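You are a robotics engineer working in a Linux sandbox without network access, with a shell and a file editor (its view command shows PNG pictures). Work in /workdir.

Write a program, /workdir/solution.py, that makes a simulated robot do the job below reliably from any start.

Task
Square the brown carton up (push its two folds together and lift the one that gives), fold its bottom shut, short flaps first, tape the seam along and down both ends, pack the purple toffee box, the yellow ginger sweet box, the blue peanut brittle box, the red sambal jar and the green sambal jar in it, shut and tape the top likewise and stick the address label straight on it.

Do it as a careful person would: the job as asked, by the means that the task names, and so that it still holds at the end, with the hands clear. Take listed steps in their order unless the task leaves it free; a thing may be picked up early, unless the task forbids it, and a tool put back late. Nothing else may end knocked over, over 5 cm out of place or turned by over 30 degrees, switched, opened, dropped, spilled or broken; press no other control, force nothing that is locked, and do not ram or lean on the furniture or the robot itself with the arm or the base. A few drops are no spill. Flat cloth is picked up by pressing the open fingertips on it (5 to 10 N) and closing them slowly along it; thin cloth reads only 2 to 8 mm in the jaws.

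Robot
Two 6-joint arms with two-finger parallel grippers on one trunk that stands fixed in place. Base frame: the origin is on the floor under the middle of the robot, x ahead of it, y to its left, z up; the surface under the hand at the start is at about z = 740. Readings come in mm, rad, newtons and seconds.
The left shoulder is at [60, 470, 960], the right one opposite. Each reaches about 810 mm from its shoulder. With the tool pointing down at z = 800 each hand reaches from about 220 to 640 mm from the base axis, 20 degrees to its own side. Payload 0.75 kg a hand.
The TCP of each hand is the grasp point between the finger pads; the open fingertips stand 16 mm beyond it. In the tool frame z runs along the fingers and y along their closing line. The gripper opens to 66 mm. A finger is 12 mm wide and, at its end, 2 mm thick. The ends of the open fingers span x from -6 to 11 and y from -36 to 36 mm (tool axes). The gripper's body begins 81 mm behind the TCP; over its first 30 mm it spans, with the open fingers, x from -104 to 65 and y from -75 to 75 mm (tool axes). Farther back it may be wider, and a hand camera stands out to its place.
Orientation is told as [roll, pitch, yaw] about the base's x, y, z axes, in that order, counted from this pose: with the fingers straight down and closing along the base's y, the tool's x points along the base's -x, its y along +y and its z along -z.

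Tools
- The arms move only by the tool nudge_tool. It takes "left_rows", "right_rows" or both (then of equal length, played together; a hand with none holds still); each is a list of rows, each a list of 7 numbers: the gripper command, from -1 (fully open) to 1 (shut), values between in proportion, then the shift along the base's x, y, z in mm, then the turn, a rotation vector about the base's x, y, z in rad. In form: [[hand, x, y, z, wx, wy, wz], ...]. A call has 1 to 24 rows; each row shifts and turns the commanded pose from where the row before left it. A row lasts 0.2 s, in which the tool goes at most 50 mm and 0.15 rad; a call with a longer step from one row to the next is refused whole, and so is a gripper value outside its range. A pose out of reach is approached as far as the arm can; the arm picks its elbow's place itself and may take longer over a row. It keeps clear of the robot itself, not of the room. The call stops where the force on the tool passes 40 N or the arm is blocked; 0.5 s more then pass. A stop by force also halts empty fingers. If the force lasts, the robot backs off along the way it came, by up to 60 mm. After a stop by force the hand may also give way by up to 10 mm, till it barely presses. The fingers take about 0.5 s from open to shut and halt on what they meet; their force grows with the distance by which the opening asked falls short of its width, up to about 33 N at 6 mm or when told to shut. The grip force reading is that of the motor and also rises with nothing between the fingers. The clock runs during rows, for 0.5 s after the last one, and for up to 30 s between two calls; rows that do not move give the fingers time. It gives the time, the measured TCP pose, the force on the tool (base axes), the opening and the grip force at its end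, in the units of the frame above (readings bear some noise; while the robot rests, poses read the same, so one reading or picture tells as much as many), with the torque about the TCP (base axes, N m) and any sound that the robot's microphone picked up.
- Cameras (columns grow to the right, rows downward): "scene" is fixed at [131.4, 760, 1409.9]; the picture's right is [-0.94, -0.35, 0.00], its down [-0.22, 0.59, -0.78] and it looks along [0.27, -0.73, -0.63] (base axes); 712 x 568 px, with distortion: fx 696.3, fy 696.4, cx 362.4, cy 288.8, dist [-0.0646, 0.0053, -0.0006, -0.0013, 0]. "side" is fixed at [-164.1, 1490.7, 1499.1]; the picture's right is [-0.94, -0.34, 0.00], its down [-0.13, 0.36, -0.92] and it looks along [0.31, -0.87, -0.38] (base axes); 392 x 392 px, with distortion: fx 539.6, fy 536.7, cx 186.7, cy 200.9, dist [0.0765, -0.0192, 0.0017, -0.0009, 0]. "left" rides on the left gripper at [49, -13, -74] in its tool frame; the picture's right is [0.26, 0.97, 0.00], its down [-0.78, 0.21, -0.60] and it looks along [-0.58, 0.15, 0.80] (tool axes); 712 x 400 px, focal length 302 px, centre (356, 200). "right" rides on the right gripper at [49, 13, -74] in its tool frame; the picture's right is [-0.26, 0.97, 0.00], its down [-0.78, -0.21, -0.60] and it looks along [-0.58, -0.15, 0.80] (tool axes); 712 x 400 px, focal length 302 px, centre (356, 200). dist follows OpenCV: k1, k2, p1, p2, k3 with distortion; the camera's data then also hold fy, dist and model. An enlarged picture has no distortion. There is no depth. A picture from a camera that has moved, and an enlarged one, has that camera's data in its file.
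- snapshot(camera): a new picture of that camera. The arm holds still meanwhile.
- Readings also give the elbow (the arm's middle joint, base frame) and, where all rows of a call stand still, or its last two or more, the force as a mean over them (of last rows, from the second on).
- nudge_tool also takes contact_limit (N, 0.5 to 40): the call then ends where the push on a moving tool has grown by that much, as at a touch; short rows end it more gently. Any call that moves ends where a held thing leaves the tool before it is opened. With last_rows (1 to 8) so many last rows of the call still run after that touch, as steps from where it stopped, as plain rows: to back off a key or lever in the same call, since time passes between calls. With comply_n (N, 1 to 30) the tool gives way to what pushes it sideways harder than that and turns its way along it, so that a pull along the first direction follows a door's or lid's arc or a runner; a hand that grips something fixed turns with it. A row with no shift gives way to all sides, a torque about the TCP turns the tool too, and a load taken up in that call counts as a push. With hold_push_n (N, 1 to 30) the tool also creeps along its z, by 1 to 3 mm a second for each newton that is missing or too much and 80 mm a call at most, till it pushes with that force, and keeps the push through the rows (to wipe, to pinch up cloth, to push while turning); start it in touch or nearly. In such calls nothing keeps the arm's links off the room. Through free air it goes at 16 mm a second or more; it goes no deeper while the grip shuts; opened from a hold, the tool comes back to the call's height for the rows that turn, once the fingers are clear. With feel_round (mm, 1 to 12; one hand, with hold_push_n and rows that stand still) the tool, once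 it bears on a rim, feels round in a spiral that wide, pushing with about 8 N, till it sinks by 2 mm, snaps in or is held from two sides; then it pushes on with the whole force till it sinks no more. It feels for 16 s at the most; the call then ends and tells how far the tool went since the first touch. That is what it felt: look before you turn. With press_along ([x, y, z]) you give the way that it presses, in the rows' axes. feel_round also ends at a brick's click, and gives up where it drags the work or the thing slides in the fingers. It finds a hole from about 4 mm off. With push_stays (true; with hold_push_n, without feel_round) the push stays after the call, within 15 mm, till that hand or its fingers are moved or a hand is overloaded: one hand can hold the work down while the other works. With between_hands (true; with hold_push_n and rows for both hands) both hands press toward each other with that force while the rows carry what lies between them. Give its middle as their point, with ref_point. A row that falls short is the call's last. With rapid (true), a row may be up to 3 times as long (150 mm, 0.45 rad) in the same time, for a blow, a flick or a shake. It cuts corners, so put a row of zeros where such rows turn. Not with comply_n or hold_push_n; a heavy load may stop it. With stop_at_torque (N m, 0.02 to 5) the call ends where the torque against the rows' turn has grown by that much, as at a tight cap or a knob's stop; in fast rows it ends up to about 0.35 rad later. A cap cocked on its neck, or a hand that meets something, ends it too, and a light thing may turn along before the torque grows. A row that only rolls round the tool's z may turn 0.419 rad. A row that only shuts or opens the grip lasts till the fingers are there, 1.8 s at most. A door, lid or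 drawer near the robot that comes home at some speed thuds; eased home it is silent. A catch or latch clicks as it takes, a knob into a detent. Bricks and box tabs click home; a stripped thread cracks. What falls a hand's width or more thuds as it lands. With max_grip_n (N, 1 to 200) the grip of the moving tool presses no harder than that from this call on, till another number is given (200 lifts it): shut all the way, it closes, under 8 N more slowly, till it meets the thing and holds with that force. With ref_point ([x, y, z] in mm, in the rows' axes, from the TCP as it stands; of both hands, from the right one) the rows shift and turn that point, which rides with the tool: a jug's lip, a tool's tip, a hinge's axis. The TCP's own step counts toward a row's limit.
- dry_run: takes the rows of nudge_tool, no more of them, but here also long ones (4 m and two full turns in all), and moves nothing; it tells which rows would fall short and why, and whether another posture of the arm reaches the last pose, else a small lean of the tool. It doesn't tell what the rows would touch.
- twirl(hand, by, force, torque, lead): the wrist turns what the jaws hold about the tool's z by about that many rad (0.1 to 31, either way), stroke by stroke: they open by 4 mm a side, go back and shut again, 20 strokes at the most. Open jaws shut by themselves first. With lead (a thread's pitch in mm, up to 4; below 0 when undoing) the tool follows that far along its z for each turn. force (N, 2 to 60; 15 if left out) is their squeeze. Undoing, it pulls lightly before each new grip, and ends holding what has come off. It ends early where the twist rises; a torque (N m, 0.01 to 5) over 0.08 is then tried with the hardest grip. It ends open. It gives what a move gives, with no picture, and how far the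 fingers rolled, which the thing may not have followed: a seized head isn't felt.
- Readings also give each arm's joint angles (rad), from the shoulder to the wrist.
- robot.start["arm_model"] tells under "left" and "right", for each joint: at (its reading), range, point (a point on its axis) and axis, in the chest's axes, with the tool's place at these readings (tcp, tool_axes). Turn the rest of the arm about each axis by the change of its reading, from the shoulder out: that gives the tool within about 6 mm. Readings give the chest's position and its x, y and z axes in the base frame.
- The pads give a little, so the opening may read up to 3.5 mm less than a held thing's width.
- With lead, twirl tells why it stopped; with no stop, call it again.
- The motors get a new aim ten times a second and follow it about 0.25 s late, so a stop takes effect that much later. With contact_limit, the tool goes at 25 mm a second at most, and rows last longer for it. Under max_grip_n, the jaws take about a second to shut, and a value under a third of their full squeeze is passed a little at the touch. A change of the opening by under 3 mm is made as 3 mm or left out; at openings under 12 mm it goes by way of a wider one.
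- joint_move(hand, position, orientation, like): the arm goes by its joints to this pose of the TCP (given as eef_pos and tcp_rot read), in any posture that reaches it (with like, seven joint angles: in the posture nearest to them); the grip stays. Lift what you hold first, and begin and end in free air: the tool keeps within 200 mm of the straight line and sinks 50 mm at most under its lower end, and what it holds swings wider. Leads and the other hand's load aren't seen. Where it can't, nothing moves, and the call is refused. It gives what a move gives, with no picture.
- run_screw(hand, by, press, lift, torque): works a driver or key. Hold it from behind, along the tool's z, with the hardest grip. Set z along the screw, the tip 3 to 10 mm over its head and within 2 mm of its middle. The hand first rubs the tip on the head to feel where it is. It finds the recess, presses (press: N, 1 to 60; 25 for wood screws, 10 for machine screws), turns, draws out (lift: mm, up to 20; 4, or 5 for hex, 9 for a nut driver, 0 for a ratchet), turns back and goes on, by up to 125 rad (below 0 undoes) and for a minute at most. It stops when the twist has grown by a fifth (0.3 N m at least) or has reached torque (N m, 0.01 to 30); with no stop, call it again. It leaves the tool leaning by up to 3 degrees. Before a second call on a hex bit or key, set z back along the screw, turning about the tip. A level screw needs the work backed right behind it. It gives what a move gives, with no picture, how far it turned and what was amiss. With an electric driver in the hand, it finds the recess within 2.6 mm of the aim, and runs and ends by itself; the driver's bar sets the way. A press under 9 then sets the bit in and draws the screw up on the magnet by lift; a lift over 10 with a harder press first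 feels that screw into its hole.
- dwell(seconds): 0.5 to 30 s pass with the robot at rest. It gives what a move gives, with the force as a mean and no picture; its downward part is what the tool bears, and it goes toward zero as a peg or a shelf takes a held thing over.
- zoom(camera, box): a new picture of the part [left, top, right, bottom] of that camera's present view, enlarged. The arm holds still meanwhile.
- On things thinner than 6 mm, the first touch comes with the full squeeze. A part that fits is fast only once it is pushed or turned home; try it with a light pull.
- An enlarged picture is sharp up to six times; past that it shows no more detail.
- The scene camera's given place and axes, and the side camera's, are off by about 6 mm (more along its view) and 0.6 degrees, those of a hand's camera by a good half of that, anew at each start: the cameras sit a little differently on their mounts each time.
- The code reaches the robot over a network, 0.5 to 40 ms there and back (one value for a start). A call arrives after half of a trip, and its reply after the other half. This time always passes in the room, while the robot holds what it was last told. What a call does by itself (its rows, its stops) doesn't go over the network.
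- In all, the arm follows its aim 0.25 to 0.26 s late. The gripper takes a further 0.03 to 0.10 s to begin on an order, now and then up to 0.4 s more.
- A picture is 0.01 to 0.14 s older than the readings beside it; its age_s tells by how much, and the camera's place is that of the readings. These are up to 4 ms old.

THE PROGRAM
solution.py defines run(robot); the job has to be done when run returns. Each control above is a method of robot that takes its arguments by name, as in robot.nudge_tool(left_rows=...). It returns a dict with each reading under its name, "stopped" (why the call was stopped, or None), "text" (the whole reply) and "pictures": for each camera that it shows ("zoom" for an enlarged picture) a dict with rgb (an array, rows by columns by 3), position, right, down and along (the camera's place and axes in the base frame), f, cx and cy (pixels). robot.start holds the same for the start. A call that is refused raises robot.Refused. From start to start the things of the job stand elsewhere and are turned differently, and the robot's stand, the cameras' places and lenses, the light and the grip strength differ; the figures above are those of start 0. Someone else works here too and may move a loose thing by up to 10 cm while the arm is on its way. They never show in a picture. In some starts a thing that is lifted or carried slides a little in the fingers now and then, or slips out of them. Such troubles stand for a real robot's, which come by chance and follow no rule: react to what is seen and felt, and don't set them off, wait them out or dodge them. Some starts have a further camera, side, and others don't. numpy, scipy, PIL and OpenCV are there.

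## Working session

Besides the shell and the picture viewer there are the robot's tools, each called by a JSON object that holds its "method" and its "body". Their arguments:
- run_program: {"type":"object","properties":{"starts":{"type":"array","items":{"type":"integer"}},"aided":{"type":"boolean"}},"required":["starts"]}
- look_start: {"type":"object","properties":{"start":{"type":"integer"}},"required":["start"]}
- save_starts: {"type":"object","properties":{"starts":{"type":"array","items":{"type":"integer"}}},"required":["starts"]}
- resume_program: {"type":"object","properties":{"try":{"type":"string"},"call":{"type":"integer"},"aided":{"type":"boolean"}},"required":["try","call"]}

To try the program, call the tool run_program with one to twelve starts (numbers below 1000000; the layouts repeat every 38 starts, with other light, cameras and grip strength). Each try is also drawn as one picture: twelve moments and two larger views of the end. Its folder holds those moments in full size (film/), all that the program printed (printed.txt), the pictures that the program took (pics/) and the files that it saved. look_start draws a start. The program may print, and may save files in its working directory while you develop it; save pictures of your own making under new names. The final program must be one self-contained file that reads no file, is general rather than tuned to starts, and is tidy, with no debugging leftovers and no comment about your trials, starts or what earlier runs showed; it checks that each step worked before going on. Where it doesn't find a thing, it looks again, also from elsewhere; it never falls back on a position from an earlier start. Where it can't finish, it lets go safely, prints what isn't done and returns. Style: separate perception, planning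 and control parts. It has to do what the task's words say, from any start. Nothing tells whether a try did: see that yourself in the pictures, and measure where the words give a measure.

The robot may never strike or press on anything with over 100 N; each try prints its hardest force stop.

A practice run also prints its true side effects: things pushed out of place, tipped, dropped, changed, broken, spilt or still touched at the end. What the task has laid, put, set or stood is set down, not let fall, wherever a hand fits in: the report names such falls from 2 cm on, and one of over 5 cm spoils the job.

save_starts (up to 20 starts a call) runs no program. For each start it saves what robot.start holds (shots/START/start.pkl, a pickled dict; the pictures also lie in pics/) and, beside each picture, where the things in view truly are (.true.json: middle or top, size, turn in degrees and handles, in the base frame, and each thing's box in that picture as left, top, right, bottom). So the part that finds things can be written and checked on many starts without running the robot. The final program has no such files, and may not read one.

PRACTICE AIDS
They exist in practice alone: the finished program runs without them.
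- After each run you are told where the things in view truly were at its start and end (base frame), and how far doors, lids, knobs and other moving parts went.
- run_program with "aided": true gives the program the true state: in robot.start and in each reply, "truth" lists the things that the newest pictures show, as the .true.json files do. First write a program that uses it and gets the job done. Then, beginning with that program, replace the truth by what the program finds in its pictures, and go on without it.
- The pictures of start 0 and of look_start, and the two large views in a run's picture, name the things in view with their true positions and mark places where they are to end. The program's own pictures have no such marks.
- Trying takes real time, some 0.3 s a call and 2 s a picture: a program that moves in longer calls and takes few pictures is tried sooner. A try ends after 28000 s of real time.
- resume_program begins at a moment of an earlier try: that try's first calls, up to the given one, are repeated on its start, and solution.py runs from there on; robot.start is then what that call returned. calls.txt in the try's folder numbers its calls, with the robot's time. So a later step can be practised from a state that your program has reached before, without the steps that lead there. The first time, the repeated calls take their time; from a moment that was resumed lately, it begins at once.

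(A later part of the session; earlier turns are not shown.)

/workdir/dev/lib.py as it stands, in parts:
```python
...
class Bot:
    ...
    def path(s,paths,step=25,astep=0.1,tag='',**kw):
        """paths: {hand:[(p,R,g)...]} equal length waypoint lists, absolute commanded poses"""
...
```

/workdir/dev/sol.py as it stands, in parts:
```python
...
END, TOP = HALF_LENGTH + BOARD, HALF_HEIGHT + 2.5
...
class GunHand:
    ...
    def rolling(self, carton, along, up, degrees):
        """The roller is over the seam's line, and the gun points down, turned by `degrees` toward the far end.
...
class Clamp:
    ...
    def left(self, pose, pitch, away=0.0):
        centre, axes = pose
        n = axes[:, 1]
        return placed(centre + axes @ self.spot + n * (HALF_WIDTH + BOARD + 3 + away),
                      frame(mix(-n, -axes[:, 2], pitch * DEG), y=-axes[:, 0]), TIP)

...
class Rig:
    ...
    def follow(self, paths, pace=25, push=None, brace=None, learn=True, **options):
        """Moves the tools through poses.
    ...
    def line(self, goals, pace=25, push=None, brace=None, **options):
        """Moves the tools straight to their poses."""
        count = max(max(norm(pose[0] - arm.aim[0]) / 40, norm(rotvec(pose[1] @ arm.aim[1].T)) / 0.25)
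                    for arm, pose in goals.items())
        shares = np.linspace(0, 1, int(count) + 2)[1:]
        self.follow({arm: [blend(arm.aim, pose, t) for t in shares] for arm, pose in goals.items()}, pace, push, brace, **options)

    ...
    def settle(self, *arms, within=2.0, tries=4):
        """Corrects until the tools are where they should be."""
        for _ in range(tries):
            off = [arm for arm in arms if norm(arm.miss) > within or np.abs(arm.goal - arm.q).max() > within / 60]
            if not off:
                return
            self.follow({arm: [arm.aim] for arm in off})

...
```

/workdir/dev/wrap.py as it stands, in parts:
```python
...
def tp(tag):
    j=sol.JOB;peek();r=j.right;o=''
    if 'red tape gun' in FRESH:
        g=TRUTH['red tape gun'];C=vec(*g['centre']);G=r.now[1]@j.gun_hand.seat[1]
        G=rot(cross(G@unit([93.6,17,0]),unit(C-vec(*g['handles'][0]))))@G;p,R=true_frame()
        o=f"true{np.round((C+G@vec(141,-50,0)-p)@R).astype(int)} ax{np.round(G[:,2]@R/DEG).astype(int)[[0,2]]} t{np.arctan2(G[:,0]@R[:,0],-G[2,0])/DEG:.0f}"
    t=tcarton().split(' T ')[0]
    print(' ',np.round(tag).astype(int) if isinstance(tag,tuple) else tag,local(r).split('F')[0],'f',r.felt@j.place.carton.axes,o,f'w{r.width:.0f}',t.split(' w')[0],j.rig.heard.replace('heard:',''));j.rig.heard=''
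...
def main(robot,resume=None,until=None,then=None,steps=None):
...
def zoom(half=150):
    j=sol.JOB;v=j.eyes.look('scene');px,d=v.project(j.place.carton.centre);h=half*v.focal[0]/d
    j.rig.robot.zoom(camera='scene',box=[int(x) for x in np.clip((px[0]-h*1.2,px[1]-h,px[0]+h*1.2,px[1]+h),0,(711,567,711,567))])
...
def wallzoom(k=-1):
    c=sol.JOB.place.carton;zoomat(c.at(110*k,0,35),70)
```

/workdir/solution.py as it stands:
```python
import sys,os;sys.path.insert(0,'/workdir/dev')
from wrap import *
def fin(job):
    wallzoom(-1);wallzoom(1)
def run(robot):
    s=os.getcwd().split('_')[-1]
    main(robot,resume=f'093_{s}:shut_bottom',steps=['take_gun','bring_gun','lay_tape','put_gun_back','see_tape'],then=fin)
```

```bash
cd /workdir; cat runs/101_start28/log.txt | cut -c1-170; echo; cat runs/102_start3/log.txt | cut -c1-170; cat dev/last.py
```

```text
   gun 21.8 [-0.5 -0.4 -0.4]
== take_gun call 269 sim 362 real 24 T[334, -143, 876] -38/90 w88,88~ B 91 90 90 90 T -0 0~ 0~ -1~
   seat 48.18 [-0.6  1.2] 51402.0 0.97
   seam 0.5 1.15 0.39
   roller [7.1 2.2] 1919.9 0.98
   M[397 -76 876] yaw-38 cor90 up[90 90 90 90] lo[0 0 0 0] sh0.00 | T[334, -143, 876] -38/90 w88,88~ B 91 90 90 90 T -0 0~ 0~ -1~
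  bring R[172  11  82]m[ 0 -2 -3] f [-1.4 -1.3 -0.5] true[177  11  82] ax[-11  -5] t-17 w22 T[334, -143, 876] -38/90 
== bring_gun call 275 sim 371 real 47 T[334, -143, 876] -38/90 w88,88~ B 91 90 90 90 T -0 0~ 0~ -1~
  start R[150   1  -5]m[ 0 -1 -1] f [ 0.7 -0.9  2.3] true[154   2  -4] ax[-6 -3] t-18 w22 T[334, -143, 876] -38/90 
  [136  -6 -18] R[134  -1 -10]m[1 1 4] f [ 3.9  1.9 -0.3] true[141  -1 -10] ax[-7 -2] t-17 w22 T[334, -143, 876] -38/90 
  [136  -4 -18] R[134  -1  -9]m[1 1 5] f [3.6 0.7 1.1] true[141  -1  -9] ax[-7 -2] t-17 w22 T[334, -143, 876] -38/90 
  [136  18 -18] R[133  -1  14]m[2 1 4] f [ 1.7  0.6 -1.7] true[141   0  14] ax[-6 -3] t-17 w22 T[333, -143, 876] -38/90 
  [136  42 -18] R[134  -1  40]m[2 1 2] f [ 2.5 -0.  -1.5] true[142   0  40] ax[-6 -3] t-17 w22 T[333, -143, 876] -38/90 
  [136  68 -12] R[127   0  65]m[9 0 3] f [-0.3  0.2 -1.4] true[136   2  65] ax[-6 -3] t-11 w22 T[333, -143, 876] -38/90 
  [116  68  -6] R[116   0  66]m[0 0 2] f [ 0.5  1.6 -0.2] true[125   2  66] ax[-4 -4] t-4 w22 T[333, -143, 876] -38/90 
  [114  65  -4] R[119  -2  64]m[-6  2  1] f [1.4 1.7 5.2] true[125   0  65] ax[-4 -3] t-3 w22 T[333, -143, 876] -38/90  rip
  [110  65  -4] R[119  -4  64]m[-10   4   1] f [ 2.  -1.9  4.4] true[125  -4  64] ax[-3 -3] t-3 w22 T[333, -143, 876] -38/90 
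  [80 65  2] R[77  1 64]m[ 3 -1  1] f [0.8 2.  6.3] true[83  0 65] ax[ 0 -2] t1 w22 T[333, -143, 876] -38/90  rip
  [45 65  8] R[42  1 63]m[ 3 -1  2] f [0.8 2.9 6.7] true[49  0 65] ax[ 1 -2] t8 w22 T[333, -143, 876] -38/90  rip
  left on R[41  1 63]m[ 4 -1  2] f [0.7 1.9 6.6] true[46 -3 65] ax[ 1 -2] t8 w22 T[335, -141, 876] -38/90 
  [20 65 13] R[17  1 62]m[ 3 -1  3] f [0.9 2.1 3.9] true[23 -2 65] ax[ 1 -2] t13 w22 T[335, -141, 876] -38/90  rip
  [-8 65 20] R[-6  0 63]m[-1  0  2] f [ 1.  -0.6  8.8] true[-2 -4 65] ax[ 1 -2] t20 w22 T[335, -141, 876] -38/90  rip, rip
  [-40  65  27] R[-42   0  62]m[2 0 3] f [ 0.7 -0.6  3.8] true[-37  -4  66] ax[ 1 -1] t27 w22 T[335, -141, 876] -38/90  rip
  [-75  65  35] R[-76  -1  62]m[1 1 3] f [ 1.  -0.6  4.7] true[-72  -5  65] ax[ 1 -1] t35 w22 T[335, -141, 876] -38/90  rip, rip
  [-110   65   44] R[-110    0   61]m[0 0 4] f [ 1.6 -0.6  4.9] true[-104   -6   65] ax[ 5 -1] t43 w22 T[335, -141, 876] -38/90  rip, rip
  [-132   65   48] R[-139   -7   47]m[ 8  7 18] f [ 1.3  0.2 -1.2] true[-135  -12   52] ax[8 0] t46 w22 T[335, -141, 876] -38/90 
  [-138   45   52] R[-140   -2   47]m[ 2  2 -2] f [-0.8  0.6  1. ] true[-136   -8   50] ax[8 0] t51 w22 T[335, -141, 876] -38/90 
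  [-136   43   54] R[-137    0   46]m[ 1  0 -3] f [-3.5  0.9  0.8] true[-137   -5   46] ax[ 9 -1] t52 w22 T[335, -141, 876] -38/90 
  [-136   36   54] R[-136   -1   40]m[ 0  1 -4] f [-0.6  0.1 -0.8] true[-134   -6   41] ax[8 0] t53 w22 T[335, -141, 876] -38/90 
  [-136   16   54] R[-136    0   19]m[ 0  0 -3] f [-2.9  0.8  1.1] true[-136   -4   18] ax[ 9 -1] t52 w22 T[335, -141, 876] -38/90 
  [-136   -6   54] R[-135   -1   -5]m[ 0  1 -1] f [-2.9  0.4  0.3] true[-136   -5   -5] ax[9 0] t52 w22 T[335, -141, 876] -38/90 
  [327]  heard: snap
  [-240  110   10] R[-247   -1  112]m[ 7  1 -2] f [ 0.2 -0.2 -1.7] true[-243   -6  117] ax[ 8 -2] t7 w22 T[335, -141, 876] -38/90  snap
== lay_tape call 329 sim 424 real 161 T[335, -138, 876] -38/90 w88,88~ B 91 90 90 90 T -0~ 0~ 0~ 1
== put_gun_back call 337 sim 444 real 195 T[335, -138, 876] -38/90 w88,88~ B 91 90 90 90 T -0~ 0~ 0~ 1
== see_tape call 344 sim 458 real 209 T[335, -138, 876] -38/90 w88,88 B 91 90 90 90 T -0 0 0~ 1~
== then 348

   gun 21.8 [-0.1  0.1 -1. ]
== take_gun call 261 sim 339 real 20 T[335, -144, 878] -36/90 w88~,88~ B 90 90 90 90 T -0 0~ 4 0~
   seat 42.29 [-7.6  7.9] 46584.0 0.97
   seam -0.5 0.0 0.44
   roller [12.3  6.1] 1893.4 0.97
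   M[385 -75 876] yaw-36 cor90 up[90 90 90 90] lo[0 0 0 0] sh0.00 | T[334, -144, 878] -36/90 w88,88~ B 90 90 90 90 T -0 0~ 4~ 0~
  bring R[172   5  76]m[ 2 -1 -3] f [-1.  -1.7  0.3] true[172   8  79] ax[-7 -2] t-17 w22 T[334, -144, 878] -36/90 
== bring_gun call 267 sim 346 real 36 T[334, -144, 878] -36/90 w88,88~ B 90 90 90 90 T -0 0~ 4~ 0~
  start R[148   0  -8]m[2 0 2] f [-0.2  0.4 -0.3] true[147   3  -5] ax[-6 -5] t-17 w22 T[334, -144, 878] -36/90 
  [136  -6 -18] R[137   0  -4]m[-1  0 -2] f [4.7 1.4 0.3] true[141   6   0] ax[-7 -6] t-16 w22 T[332, -144, 876] -36/90 
  [136  -4 -18] R[135   0   1]m[ 1  0 -5] f [ 1.3 -0.7 -0.3] true[140   5   5] ax[-7 -6] t-16 w22 T[332, -144, 876] -36/90 
  [136  18 -18] R[135  -1  17]m[0 1 1] f [ 3.   0.1 -0.5] true[141   5  19] ax[-7 -6] t-15 w22 T[332, -144, 877] -36/90 
  [136  42 -18] R[135  -1  42]m[1 1 0] f [ 3.   0.6 -1. ] true[139   4  44] ax[-7 -5] t-15 w22 T[332, -144, 877] -36/90 
  [136  68 -12] R[130   2  68]m[ 6 -2 -1] f [-0.1 -0.3 -0.5] true[134   9  71] ax[-6 -6] t-10 w22 T[331, -145, 877] -36/90 
  [116  68  -6] R[115   0  69]m[ 1  0 -1] f [0.6 1.8 0.9] true[119   7  73] ax[-4 -6] t-3 w22 T[331, -145, 877] -36/90 
  [114  65  -4] R[117  -4  60]m[-4  4  5] f [1.1 1.4 4.2] true[122   3  66] ax[-3 -6] t-1 w22 T[331, -145, 876] -36/90 
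  [110  65  -4] R[118  -2  61]m[-8  2  4] f [1.9 0.8 6.1] true[120   3  66] ax[-3 -6] t-1 w22 T[331, -145, 876] -36/90  rip
  [80 65  2] R[81  0 61]m[0 1 4] f [1.4 2.1 4.7] true[82  5 66] ax[ 1 -5] t3 w22 T[331, -145, 876] -36/90  rip
  [45 65  8] R[45 -1 61]m[0 1 4] f [1.2 1.7 5.4] true[46  3 66] ax[ 2 -5] t10 w22 T[331, -145, 876] -36/90  rip
  left on R[45 -1 60]m[1 1 5] f [1.3 1.3 4.8] true[44  2 66] ax[ 2 -6] t10 w22 T[333, -143, 876] -36/90 
  [20 65 13] R[19 -2 61]m[1 2 4] f [1.2 0.9 5.8] true[20  0 67] ax[ 2 -5] t14 w22 T[333, -142, 876] -36/90  rip
  [-8 65 20] R[-7 -1 61]m[-1  1  4] f [ 1.1 -0.2  7.6] true[-7  0 66] ax[ 2 -5] t21 w22 T[333, -142, 876] -36/90  rip
  [-40  65  27] R[-42  -2  61]m[2 2 4] f [0.7 0.4 4.1] true[-41  -1  67] ax[ 3 -4] t28 w22 T[333, -142, 876] -36/90  rip
  [-75  65  35] R[-74  -1  61]m[-1  1  4] f [ 1.4 -0.2  5.9] true[-74  -1  66] ax[ 4 -4] t37 w22 T[333, -142, 876] -36/90  rip
  [-110   65   44] R[-109   -2   61]m[-1  2  4] f [ 1.4 -0.1  5.1] true[-112    0   66] ax[ 8 -3] t44 w22 T[333, -142, 876] -36/90  rip, rip
  [-132   65   48] R[-139  -10   45]m[ 7 10 20] f [ 0.1  0.1 -0.5] true[-140   -9   51] ax[11 -2] t47 w22 T[333, -142, 876] -36/90 
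  [-138   45   52] R[-139   -2   45]m[2 2 0] f [-0.1  1.4  0.3] true[-142   -2   50] ax[12 -2] t53 w22 T[333, -142, 876] -36/90 
  [-136   43   54] R[-132   -1   46]m[-4  1 -3] f [-2.7  0.   1.3] true[-136   -1   47] ax[12 -2] t54 w22 T[333, -142, 876] -36/90 
  [-136   36   54] R[-131   -2   36]m[-5  2  0] f [-2.5  0.1  0.8] true[-136   -2   38] ax[12 -2] t54 w22 T[333, -142, 876] -36/90 
  [-136   16   54] R[-131   -2   18]m[-5  2 -2] f [-3.  -0.4  1.2] true[-136   -2   20] ax[12 -2] t53 w22 T[333, -142, 876] -36/90 
  [-136   -6   54] R[-131   -1   -4]m[-5  1 -2] f [-2.5  1.   1. ] true[-136    0   -2] ax[12 -3] t53 w22 T[333, -142, 876] -36/90 
  [319]  heard: snap
  [-240  110   10] R[-246   -3  110]m[6 2 0] f [-0.2 -0.3 -1.1] true[-251   -2  112] ax[ 9 -5] t8 w22 T[333, -142, 876] -36/90  snap
== lay_tape call 322 sim 398 real 150 T[334, -135, 876] -36/90 w88,88~ B 90 90 90 90 T -0~ 0~ 4~ 2
== put_gun_back call 330 sim 418 real 179 T[334, -135, 876] -36/90 w88,88~ B 90 90 90 90 T -0~ 0~ 4~ 2
== see_tape call 337 sim 431 real 193 T[334, -135, 876] -36/90 w88,88 B 90 90 90 90 T -0 0 4~ 2~
== then 341
"""last.py run n [w]: montage of the last n pictures of any source"""
import sys,glob,cv2,numpy as np
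run,n=sys.argv[1],int(sys.argv[2]);w=int(sys.argv[3]) if len(sys.argv)>3 else 520
f=sorted(glob.glob(f'/workdir/runs/{run}*/pics/*.png'),key=lambda p:(p.split('/')[-3],int(p.split('/')[-1].split('_')[0])))
if len(sys.argv)>4: f=[x for x in f if any(k in x for k in sys.argv[4].split(','))]
ims=[]
for x in f[-n:]:
    im=cv2.imread(x);h=w*3//4;k=min(w/im.shape[1],h/im.shape[0]);im=cv2.resize(im,None,fx=k,fy=k,interpolation=cv2.INTER_AREA if k<1 else cv2.INTER_CUBIC)
    o=np.zeros((h,w,3),np.uint8);o[:im.shape[0],:im.shape[1]]=im[:h,:w];cv2.putText(o,x.split('/')[-1][:-4],(4,14),0,.5,(0,255,255),1);ims.append(o)
n=min(len(ims),max(1,1600//w));ims+=[ims[0]*0]*(-len(ims)%n)
cv2.imwrite('/workdir/dev/v.png',np.vstack([np.hstack(ims[i:i+n]) for i in range(0,len(ims),n)]))
```

```bash
cd /workdir; python3 dev/last.py 10[12]_ 8 400 zoom,left,right >/dev/null; ls runs/101_start28/pics | tail -7; python3 - <<'E'
import cv2,glob,numpy as np
rows=[]
for r in ('101_start28','102_start3'):
    f=sorted(glob.glob(f'/workdir/runs/{r}/pics/*.png'),key=lambda p:int(p.split('/')[-1].split('_')[0]))
    g=[[x for x in f if k in x][-1] for k in ('left','right')]
    rows.append(np.hstack([cv2.imread(x) for x in g]))
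cv2.imwrite('/workdir/dev/v.png',np.vstack(rows))
E
```

```text
381_scene.png
382_zoom.json
382_zoom.png
383_scene.json
383_scene.png
384_zoom.json
384_zoom.png
```

View /workdir/dev/v.png

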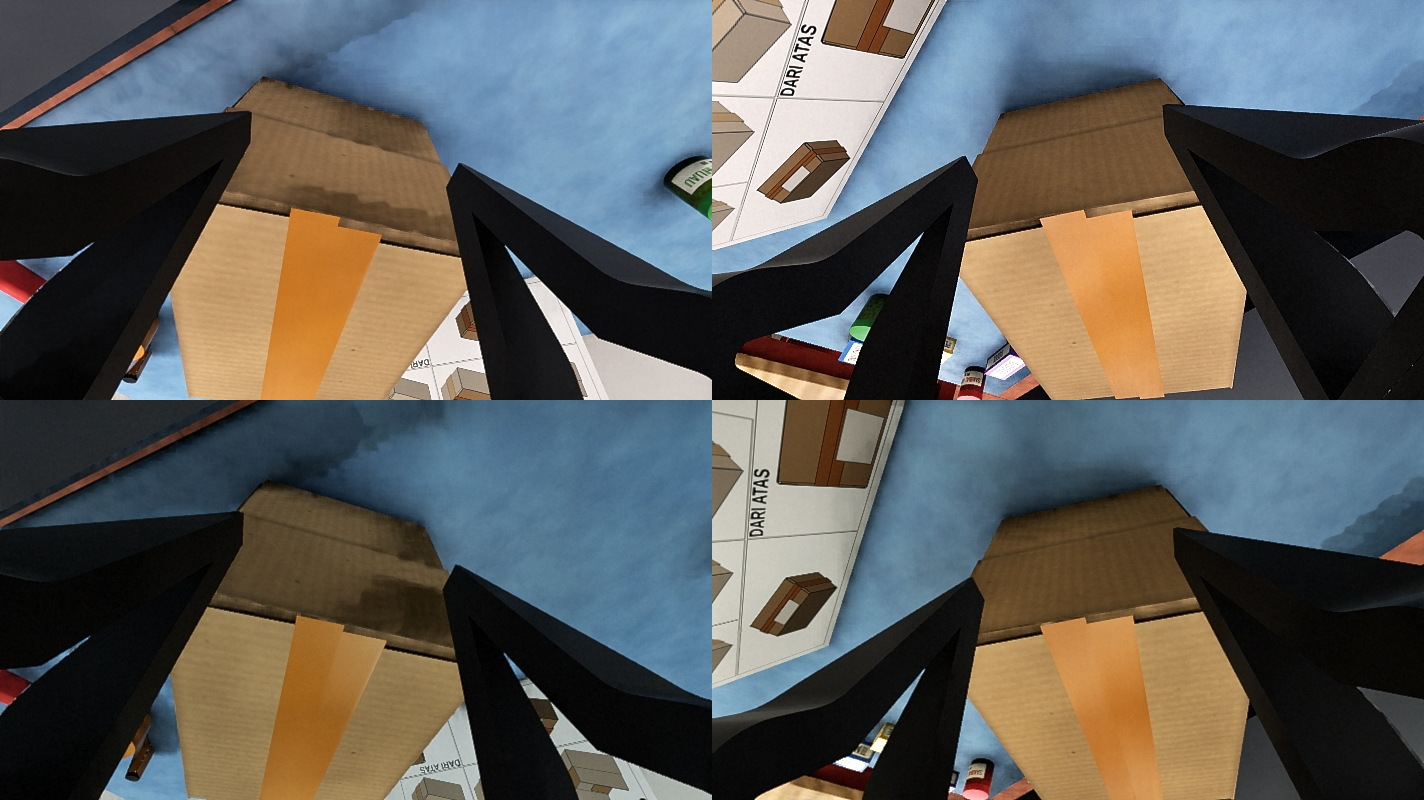

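```bash
cd /workdir; for r in 098_start28 099_start28; do echo $r; cut -c1-150 runs/$r/log.txt | sed 's/T\[.*\] -3.\/90//' | tail -32; done; ls runs/099_start28; grep -v "^$" runs/099_start28/solution.py 2>/dev/null | head -40
```

```text
098_start28
  LAG left 87
  [343]  heard: snap
  LAG left 87
  [-136   -6   45] R[-132    1   -7]m[-3 -1  1] f [-5.  -0.9  2.8] true[-132   -2   -7] w22   snap
0.6249999999999999 [ 92.5  31.2  70.6 -60.4  76.2  33.9] 58.94588368045879
  LAG left 87
  [-136   10   45] R[-133    1   10]m[-3 -1  0] f [-1.7 -0.5 -1.6] true[-134   -3    8] w22  
0.6459999999999999 [ 92.3  30.   68.9 -59.4  77.3  32.1] 60.377462499983665
  LAG left 87
  [-136   10   38] R[-136    3   13]m[ 0 -3 -3] f [-3.7  0.5  2.2] true[-135   -1   12] w22  
0.7409999999999999 [ 89.5  24.6  72.8 -54.9  72.2  32.9] 81.1756645037978
  LAG left 87
  [-136   10   52] R[-129    1   14]m[-7 -1 -4] f [-0.3  0.1 -1. ] true[-133   -2   10] w22  
0.5489999999999999 [ 94.3  35.6  63.7 -63.6  82.5  30.2] 43.44749279982665
  LAG left 87
  [-136   10   58] R[-130    0   12]m[-6  0 -2] f [-2.5  1.  -1.5] true[-133   -1    7] w22  
0.4929999999999999 [ 96.2  38.8  62.9 -67.1  84.4  29.7] 25.80214632939618
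  LAG left 88
  [-136   25   58] R[-129    2   27]m[-6 -2 -2] f [-2.8  0.8 -1.1] true[-133    0   22] w22  
0.4879999999999999 [ 96.2  39.1  60.2 -67.3  85.7  27.1] 25.49872886629589
  LAG left 88
  [-136   25   64] R[-131    1   26]m[-5 -1 -1] f [-2.2  0.7 -2.2] true[-133    0   20] w22   rip
0.4069999999999999 [ 97.8  43.7  57.2 -70.8  88.6  25.4] 9.144307547750032
  LAG left 88
  [-136   40   64] R[-131    1   36]m[-5 -1  4] f [-4.5  0.  -1.2] true[-134    0   28] w22  
0.4059999999999999 [ 97.9  43.8  55.7 -71.   89.3  23.4] 7.8793763098020975
== then 374
099_start28
  [-136   -6   52    0    0] R[-131    1   -7]m[-4 -1  1] f [-5.6 -0.3  2.1] true[-131   -6  -11] ax[ 2 -1] t49 w22  
  [-136   -6   52   12    0] R[-131   12   -2]m[-4  0 -4] f [-0.3  0.1 -1. ] true[-131    5   -4] ax[ 2 -1] t49 w22  
  [-136    8   52   12    0] R[-132   13   10]m[-4 -1 -2] f [-2.   0.6 -0.9] true[-130    9    8] ax[ 3 -1] t49 w22  
  [-136    8   52  -10    0] R[-129   -8    7]m[-6 -2  1] f [-4.2  0.9  0.6] true[-132  -12    2] ax[ 3 -1] t48 w22  
  [-136   20   52  -10    0] R[-130  -11   17]m[-6  1  3] f [-3.9  0.3 -0.3] true[-130  -14   13] ax[ 3 -1] t49 w22  
  [-136   20   52  -10   -7] R[-128   -7   26]m[-7 -3 -6] f [-0.4  0.5 -0.7] true[-131  -10   20] ax[-4 -2] t47 w22  
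  [-136   20   52   10   -7] R[-127   10   24]m[-9  0 -4] f [-1.7 -0.1 -0.2] true[-130    7   18] ax[-4 -2] t48 w22  
  [-136   32   52   10   -7] R[-128   11   36]m[-8 -1 -4] f [-1.5  0.3 -1.7] true[-129    9   31] ax[-4 -2] t48 w22  
  [-136   32   52   10    7] R[-125   12   30]m[-11  -2   2] f [-5.1  2.9  0.8] true[-130    6   21] ax[10 -1] t46 w23   rip, 
  [-136   32   52  -10    7] R[-124   -7   29]m[-11  -3   3] f [-3.6  2.2  0.5] true[-131  -13   20] ax[10 -2] t45 w23  
  [-136   44   52  -10    7] R[-125  -10   41]m[-11   0   2] f [-3.   0.2 -1.3] true[-131  -17   32] ax[10 -1] t45 w23  
  [-176   44   52    0    0] R[-162    2   48]m[-14  -3  -4] f [ 1.3  0.4 -0.9] true[-169    0   39] ax[ 2 -2] t46 w23  
== then 390
calls.txt
film
film.png
log.txt
pics
printed.txt
rec.pkl
solution.py
st_then.pkl
import sys,os;sys.path.insert(0,'/workdir/dev')
from wrap import *
def then(j):
    j.left.idle=1;j.rig.regain(j.right);c=j.place.carton;j.right.depth=2.;w=END+12
    for spot in ((-w,-6,52,0,0),(-w,-6,52,12,0),(-w,8,52,12,0),(-w,8,52,-10,0),(-w,20,52,-10,0),(-w,20,52,-10,-7),(-w,20,52,10,-7),(-w,32,52,10,-7),(-w,32,52,10,7),(-w,32,52,-10,7),(-w,44,52,-10,7),(-w-40,44,52,0,0)):
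        if spot[0]<-150: j.right.depth=0
        j.roll(-1,[spot]);wallzoom()
def run(robot):
    s=os.getcwd().split('_')[-1]
    main(robot,resume=f'097_{s}:lay_tape',steps=[],then=then)
```

```bash
cd /workdir; awk '/== shut_bottom/,/== tape /' runs/093_start28/log.txt | cut -c1-150 | sed 's/T\[.*\] -3.\/90//' | tail -26; diff <(awk '/def lay_tape/,/def see_tape/' dev/src_before_model/56_tape.py) /dev/null | head -50
```

```text
   M[398 -76 876] yaw-38 cor90 up[90 90 90 90] lo[0 0 0 0] sh1.00 |  w88,88~ B 91 90 90 90 T -0 0~ 0~ -1~
  bring R[169   2  81]m[ 1 -1 -3]F[-4 -4 -7] true[173   9  81] w22 L[-62   5  56]  
  start R[150  -1  -8]m[0 1 2]F[-2 -2 -4] true[154   7  -7] w22 L[-62   5  56]  
  land R[135  -4 -17]m[ 2  4 11]F[ 6  4 -4] true[140   4 -17] w22 L[-62   5  56]  
  [138  -6 -18] R[132   1   0]m[ 5 -1 -6]F[ 0 -5 -6] true[140  10  -1] w22 L[-62   5  56]  
  [138  20 -18] R[130   1  16]m[ 8 -1  4]F[ 4  0 -5] true[141  10  12] w22 L[-62   5  56]   rip
  [138  46 -18] R[129   1  42]m[ 8 -1  4]F[ 5  0 -7] true[140   9  38] w22 L[-63   5  56]   rip
  [112  72  -6] R[115   1  69]m[-3 -1  4]F[ 2  4 -2] true[124   9  68] w22 L[-62   5  56]  
  land R[116   1  65]m[-4 -1  1]F[2 3 0] true[124  11  65] w22 L[-62   5  56]   rip
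  [112  66  -4] R[116  -6  65]m[-4  6  1]F[ 0 -4 -5] true[124   2  65] w22 L[-63   4  56]  
  [80 66  2] R[83 -1 65]m[-3  1  2]F[1 4 1] true[89  5 65] w22 L[-63   4  56]   rip
  [45 66  8] R[48 -1 64]m[-2  1  3]F[1 3 2] true[53  6 65] w22 L[-63   4  56]   rip
  left off R[47  0 65]m[-2  0  1]F[1 4 3] true[53  9 65] w22 L[-72  -3  69]  
  left on R[46  0 65]m[0 0 1]F[2 3 1] true[51  5 66] w22 L[-44  60  55]  
  [10 66 16] R[11 -1 64]m[-1  1  2]F[0 3 2] true[17  3 66] w22 L[-43  61  55]   rip
  [-30  66  25] R[-34  -3  64]m[4 3 2]F[ 1 -3 -3] true[-28   1  66] w22 L[-44  61  55]   rip
  [-75  66  35] R[-77  -3  64]m[2 3 3]F[ 2 -2 -2] true[-70   2  66] w22 L[-44  61  55]   rip
  [-118   66   44] R[-121   -1   63]m[3 1 3]F[ 3 -2 -2] true[-115    2   65] w22 L[-44  61  55]  
  [-140   44   50] R[-136    3   56]m[ -4  -3 -12]F[ 0  1 -4] true[-131    7   59] w22 L[-44  61  55]  
  land R[-134   -1   39]m[-3  1  7]F[-6  4 -4] true[-131    4   38] w22 L[-43  62  56]  
  [-138   46   50] R[-131   -2   57]m[ -7   2 -10]F[ 2 -4 -4] true[-131    3   56] w22 L[-43  62  55]  
  [-138   22   50] R[-130    0   24]m[-8  0 -2]F[-7  2 -4] true[-133    4   20] w22 L[-43  62  55]   snap, rip
  [-138    0   50] R[-129    0    4]m[-8  0 -4]F[-6  1 -4] true[-132    3    1] w22 L[-43  62  55]  
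  [323]  heard: snap
  [-240  110   10] R[-246   -1  114]m[ 6  1 -4]F[ 3 -4 -7] true[-248    5  118] w22 L[-43  62  55]   snap
== tape call 334 sim 441 real 751  w88,88~ B 91 90 90 90 T -0~ 0~ 0~ 2
1,40d0
<     def lay_tape(self):
<         """Rolls tape up the far wall, along the seam and down the near wall, and tears it off."""
<         rig, left, right, carton, hand = self.rig, self.left, self.right, self.place.carton, self.gun_hand
<         s, n = carton.axes[:, 0], carton.axes[:, 1]
<         wall, over = END + ROLLER_RADIUS, TOP + ROLLER_RADIUS
< 
<         def on_top(*stops):
<             return [(along, over, np.interp(along, (-112, 25, 110), (44, 12, -4))) for along in stops]
< 
<         rig.line({right: hand.rolling(carton, wall + 14, -8, -18)}, 15)
<         rig.settle(right, within=3, tries=2)
<         DEV.tp('start')
<         self.roll(1, [(wall, -8, -18)], 2.5)
<         self.roll(1, [(wall, 20, -18)], 2.5)
<         self.roll(1, [(wall, 45, -18), (wall, TOP + 4, -16)], 2.5)
<         for more in (2, 7, 12):
<             if self.roll(1, [(wall, over + more, -10)], 1.5)[0] < END - 3:
<                 break
<         self.roll(0, on_top(END - 10), 4)
<         self.roll(0, on_top(80, 45), 4)
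<         anchor = placed(carton.at(-45, 60, TOP), frame(-Z - n * 0.85 + s * 0.25, y=n), vec(2.5, 0, 16))
<         rig.follow({left: [left.aim]})
<         rig.line({left: shifted(left.aim, Z * 25)}, 10)
<         left.open_to(0)
<         rig.line({left: shifted(anchor, Z * 12)})
<         rig.line({left: anchor}, 10)
<         rig.press({left: (-Z, 12)}, 2)
<         DEV.tp('left on')
<         self.roll(0, on_top(10, -30, -75), 4)
<         self.roll(0, on_top(-112), 4)
<         for along in (-126, -132, -138, -144, -150):
<             if self.roll(0, [(along, over, 48)], 4)[2] < TOP + 1:
<                 break
<         for up in (44, 30, 15, -5):
<             self.roll(-1, [(-wall, up, 50)], 2.5)
<         rig.follow({right: [hand.rolling(carton, *spot) for spot in ((-155, 0, 48), (-185, 8, 35), (-215, 25, 22), (-235, 55, 12), (-240, 110, 10))]}, 10)
<         DEV.tp('off')
<         DEV.wallzoom()
<         rig.line({left: shifted(left.aim, Z * 60 + n * 30)}, 15)
< 
```

```bash
cd /workdir; ls runs/101_start28/pics/*.png | grep -E "left|right" | head; python3 - <<'E'
import cv2,glob,numpy as np
f=sorted(glob.glob('/workdir/runs/101_start28/pics/*.png'),key=lambda p:int(p.split('/')[-1].split('_')[0]))
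r=[x for x in f if 'right' in x];l=[x for x in f if 'left' in x]
z=sorted(glob.glob('/workdir/runs/099_start28/pics/*zoom.png'))
print(r,l,z)
a=np.hstack([cv2.imread(r[-3]),cv2.imread(l[-2])])
b=np.hstack([cv2.resize(cv2.imread(x),(474,395)) for x in (z[2],z[8],z[11])]);b=cv2.resize(b,(1424,395))
cv2.imwrite('/workdir/dev/v.png',np.vstack([a,b]))
E
```

```text
runs/101_start28/pics/296_right.png
runs/101_start28/pics/308_left.png
runs/101_start28/pics/309_right.png
runs/101_start28/pics/379_left.png
runs/101_start28/pics/380_right.png
['/workdir/runs/101_start28/pics/296_right.png', '/workdir/runs/101_start28/pics/309_right.png', '/workdir/runs/101_start28/pics/380_right.png'] ['/workdir/runs/101_start28/pics/308_left.png', '/workdir/runs/101_start28/pics/379_left.png'] ['/workdir/runs/099_start28/pics/375_zoom.png', '/workdir/runs/099_start28/pics/380_zoom.png', '/workdir/runs/099_start28/pics/384_zoom.png', '/workdir/runs/099_start28/pics/388_zoom.png', '/workdir/runs/099_start28/pics/392_zoom.png', '/workdir/runs/099_start28/pics/396_zoom.png', '/workdir/runs/099_start28/pics/400_zoom.png', '/workdir/runs/099_start28/pics/404_zoom.png', '/workdir/runs/099_start28/pics/408_zoom.png', '/workdir/runs/099_start28/pics/412_zoom.png', '/workdir/runs/099_start28/pics/416_zoom.png', '/workdir/runs/099_start28/pics/420_zoom.png', '/workdir/runs/099_start28/pics/424_zoom.png']
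```

View /workdir/dev/v.png

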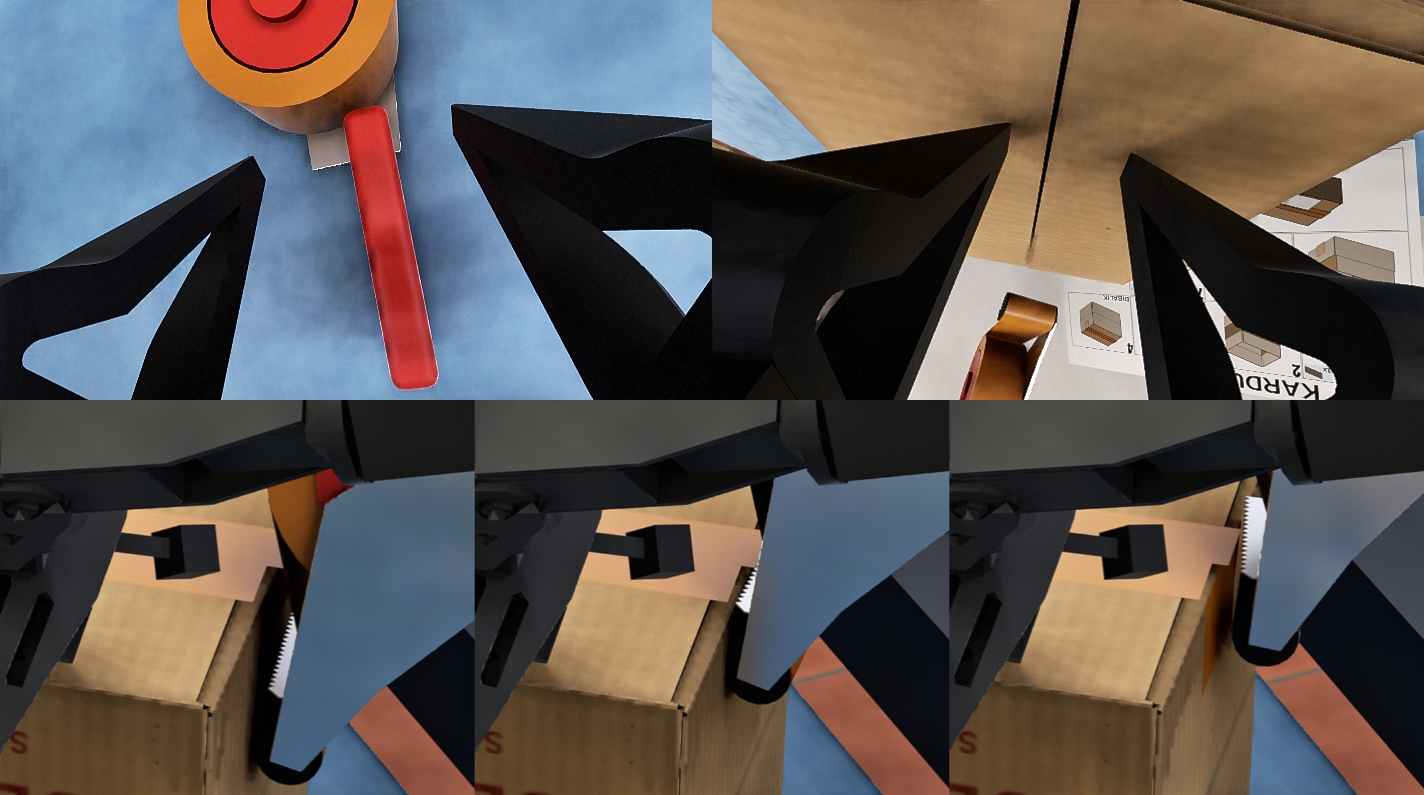

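```bash
cd /workdir; sed -n '258,262p;273,277p' runs/101_start28/calls.txt | cut -c1-110; wc -l runs/101_start28/calls.txt; sed -n '258,261p;272,276p' runs/097_start28/calls.txt | cut -c1-110; grep "==" runs/097_start28/log.txt | cut -c1-50
cat > solution.py <<'F'
import sys,os;sys.path.insert(0,'/workdir/dev')
from wrap import *
def then(j):
    j.left.idle=1;rig=j.rig;r=j.right;c=j.place.carton;h=j.gun_hand;s=c.axes[:,0];w=END+12;over=TOP+12
    def ramp(d,spot,forces):
        for f in forces:
            rig.follow({r:[h.rolling(c,*spot)]},7,{r:(d,f)});tp((f*10,)+spot)
    def hover(*spots): rig.follow({r:[h.rolling(c,*x) for x in spots]},10)
    rig.line({r:h.rolling(c,w+14,20,-18)},15);rig.settle(r,within=3,tries=2);r.depth=2.
    ramp(-s,(w,20,-18),(2,2,3,4,5,6))
    ramp(-s,(w,38,-18),(2,3,4,5,6))
    hover((w+12,38,-18),(w+10,over+15,-10),(80,over+12,2))
    for a in (80,30):
        hover((a,over+8,5));r.depth=2.
        ramp(-Z,(a,over,5),(1,1,2,3,4,5))
        hover((a,over+10,5))
    wallzoom(1)
def run(robot):
    main(robot,resume='101_start28:bring_gun',steps=[],then=then)
F
```

```text
258 349.5 s nudge_tool
259 349.5 s snapshot
260 353.9 s nudge_tool
261 353.9 s snapshot
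262 354.1 s snapshot
273 371.2 s snapshot
274 371.3 s snapshot
275 371.7 s snapshot
276 374.1 s nudge_tool
277 374.1 s snapshot
348 runs/101_start28/calls.txt
258 349.5 s nudge_tool
259 349.5 s snapshot
260 354.1 s nudge_tool
261 354.2 s snapshot
272 371.1 s snapshot
273 371.2 s snapshot
274 371.6 s snapshot
275 373.8 s nudge_tool
276 373.9 s snapshot
== take_gun call 268 sim 362 real 23 T[334, -143, 
== bring_gun call 274 sim 371 real 47 T[334, -143,
== lay_tape call 341 sim 426 real 184 T[335, -137,
```

{"method": "resume_program", "body": {"try": "101_start28", "call": 275, "aided": true}}

```text
start 28: the program ran to its end; ended at 405 s after 54 calls; force stops 0; side effects: paket back bottom is still touched; paket gun is still touched; picture: runs/103_start28/film.png
truly, at the start (base frame, mm): brown carton middle [413.0, -22.0, 742.0], turned -115.0 degrees; purple toffee box middle [336.0, 275.0, 756.0], turned 43.0 degrees; brown carton inside top [373.0, -3.0, 828.0], turned -115.0 degrees; yellow ginger sweet box middle [448.0, 199.0, 755.0], turned 101.0 degrees; blue peanut brittle box middle [550.0, 191.0, 757.0], turned 31.0 degrees; red sambal jar middle [248.0, 124.0, 770.0], turned 65.0 degrees; green sambal jar middle [537.0, 334.0, 770.0], turned -101.0 degrees; address label middle [673.0, -350.0, 815.0], turned -116.0 degrees; brown carton back wall middle [343.0, -176.0, 752.0], turned to 178.0 degrees (shut 90.0, open 0.0); brown carton back bottom flap middle [257.0, -137.0, 752.0], turned to 0.0 degrees (shut 90.0, open 0.0); brown carton left bottom flap middle [346.0, 47.0, 749.0], turned to 0.0 degrees (shut 90.0, open 0.0); brown carton back top flap middle [428.0, -215.0, 752.0], turned to 0.0 degrees (shut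 90.0, open 0.0); brown carton front bottom flap middle [328.0, 17.0, 742.0], turned to 0.0 degrees (shut 90.0, open 0.0); brown carton left wall middle [428.0, 10.0, 749.0], turned to 2.0 degrees (shut 90.0, open 0.0); brown carton front top flap middle [498.0, -61.0, 742.0], turned to 0.0 degrees (shut 90.0, open 0.0); brown carton left top flap middle [510.0, -27.0, 749.0], turned to 0.0 degrees (shut 90.0, open 0.0)
truly, at the end (base frame, mm): brown carton middle [332.0, -144.0, 876.0], turned -39.0 degrees; purple toffee box middle [273.0, 358.0, 756.0], turned 90.0 degrees; brown carton inside top [386.0, -76.0, 921.0], turned -39.0 degrees; yellow ginger sweet box middle [425.0, 401.0, 755.0], turned -180.0 degrees; blue peanut brittle box middle [530.0, 475.0, 757.0], turned 90.0 degrees; red sambal jar middle [290.0, 478.0, 770.0], turned 65.0 degrees; green sambal jar middle [537.0, 334.0, 770.0], turned -101.0 degrees; address label middle [673.0, -350.0, 815.0], turned -116.0 degrees; brown carton left bottom flap middle [326.0, -30.0, 922.0], turned to 91.2 degrees (shut 90.0, open 0.0); red tape gun middle [440.0, -127.0, 1099.0], turned -11.0 degrees; brown carton back bottom flap middle [418.0, -46.0, 927.0], turned to 90.3 degrees (shut 90.0, open 0.0); brown carton front bottom flap middle [359.0, -110.0, 927.0], turned to 90.3 degrees (shut 90.0, open 0.0); brown carton left wall middle [293.0, -1.0, 876.0], turned to 88.0 degrees (shut 90.0, open 0.0); brown carton back wall middle [445.0, -12.0, 876.0], turned to 92.0 degrees (shut 90.0, open 0.0); brown carton right bottom flap middle [451.0, -126.0, 923.0], turned to 90.2 degrees (shut 90.0, open 0.0); brown carton left top flap middle [293.0, -1.0, 786.0], turned to -0.0 degrees (shut 90.0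, open 0.0)
truly, parts that move: brown carton back wall turns from 90 (shut) to 0 (open) degrees: 178 at the start, 92 to 178 on the way, 92 at the end; brown carton back bottom flap turns from 90 (shut) to 0 (open) degrees: 0 at the start, 0 to 90.3 on the way, 90.3 at the end; brown carton left bottom flap turns from 90 (shut) to 0 (open) degrees: 0 at the start, 0 to 91.2 on the way, 91.2 at the end; brown carton back top flap turns from 90 (shut) to 0 (open) degrees: 0 at the start, -0.7 to 0 on the way, -0.7 at the end; brown carton front bottom flap turns from 90 (shut) to 0 (open) degrees: 0 at the start, 0 to 90.3 on the way, 90.3 at the end; brown carton left wall turns from 90 (shut) to 0 (open) degrees: 2 at the start, 2 to 88 on the way, 88 at the end; brown carton front top flap turns from 90 (shut) to 0 (open) degrees: 0 at the start, 0 to 0 on the way, 0 at the end; brown carton left top flap turns from 90 (shut) to 0 (open) degrees: 0 at the start, 0 to 0 on the way, -0 at the end
```

```bash
cd /workdir; cut -c1-150 runs/103_start28/log.txt | sed 's/T\[.*\] -3.\/90//'
```

```text
  [ 20 136  20 -18] R[136   0  15]m[0 0 5] f [3.5 2.1 0.2] true[139   1  17] ax[-6 -3] t-18 w22  
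  [ 20 136  20 -18] R[136   0  17]m[0 0 3] f [ 1.4  0.5 -0.4] true[140   2  19] ax[-6 -3] t-18 w22  
  [ 30 136  20 -18] R[135   0  16]m[0 0 4] f [ 3.1  1.3 -0.3] true[142   2  17] ax[-7 -3] t-17 w22  
  [ 40 136  20 -18] R[135   0  18]m[1 0 2] f [4.1 1.9 0.8] true[141   2  17] ax[-6 -3] t-17 w22  
  [ 50 136  20 -18] R[133  -1  17]m[3 1 3] f [5.2 1.3 1. ] true[142   1  16] ax[-6 -3] t-16 w22   rip
  [ 60 136  20 -18] R[130   0  18]m[6 0 2] f [6.  2.  0.7] true[140   0  16] ax[-6 -3] t-16 w22  
  [ 20 136  38 -18] R[128  -2  34]m[7 2 4] f [ 0.9 -0.8 -0.6] true[140   4  31] ax[-5 -3] t-15 w22  
  [ 30 136  38 -18] R[129   0  36]m[7 0 2] f [4.4 1.2 1.3] true[142   4  33] ax[-6 -3] t-15 w22  
  [ 40 136  38 -18] R[129   0  36]m[7 0 2] f [ 3.9 -0.6 -0.7] true[142   4  33] ax[-6 -3] t-15 w22   rip
  [ 50 136  38 -18] R[129   0  38]m[7 0 0] f [ 3.9 -1.3 -1.1] true[140   6  37] ax[-5 -3] t-15 w22  
  [ 60 136  38 -18] R[128   1  41]m[ 8 -1 -3] f [ 4.7 -0.4 -0.6] true[141   5  37] ax[-5 -3] t-15 w22  
  [10 80 65  5] R[81  1 66]m[-1 -1 -1] f [0.6 1.8 2.5] true[87  6 66] ax[ 2 -3] t6 w22  
  [10 80 65  5] R[79  0 68]m[ 1  0 -3] f [-0.4 -1.5 -0.3] true[86  5 69] ax[ 2 -3] t6 w22  
  [20 80 65  5] R[78 -2 68]m[ 2  2 -3] f [-0.7 -2.  -0.6] true[87  3 69] ax[ 2 -2] t6 w22  
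  [30 80 65  5] R[79 -1 66]m[ 1  1 -1] f [0.6 2.  3.2] true[86  1 66] ax[ 2 -2] t6 w22  
  [40 80 65  5] R[80 -1 65]m[0 1 0] f [1.  2.  5.1] true[86  4 66] ax[ 2 -3] t6 w22   snap, rip
  [50 80 65  5] R[79 -1 65]m[1 1 0] f [ 0.1 -0.2  2.4] true[86  4 66] ax[ 2 -3] t6 w22  
  [10 30 65  5] R[32  1 65]m[-2 -1  0] f [0.2 2.2 1.5] true[37  4 66] ax[ 1 -3] t5 w22   rip
  [10 30 65  5] R[31 -1 69]m[-1  1 -4] f [-0.3 -1.4 -0.8] true[37  3 70] ax[ 2 -3] t6 w22  
  [20 30 65  5] R[28 -2 68]m[ 2  2 -3] f [-0.3 -1.5  0.1] true[34  2 69] ax[ 2 -3] t5 w22  
  [30 30 65  5] R[31 -4 65]m[-1  4  0] f [0.1 1.2 3.6] true[38  0 65] ax[ 2 -2] t6 w22  
  [40 30 65  5] R[29 -1 65]m[1 1 0] f [0.7 2.  5.2] true[35  2 65] ax[ 1 -3] t5 w22  
  [50 30 65  5] R[30 -1 65]m[0 1 0] f [-0.7 -0.8  3.1] true[37  2 66] ax[ 2 -3] t6 w22  
== then 329
```

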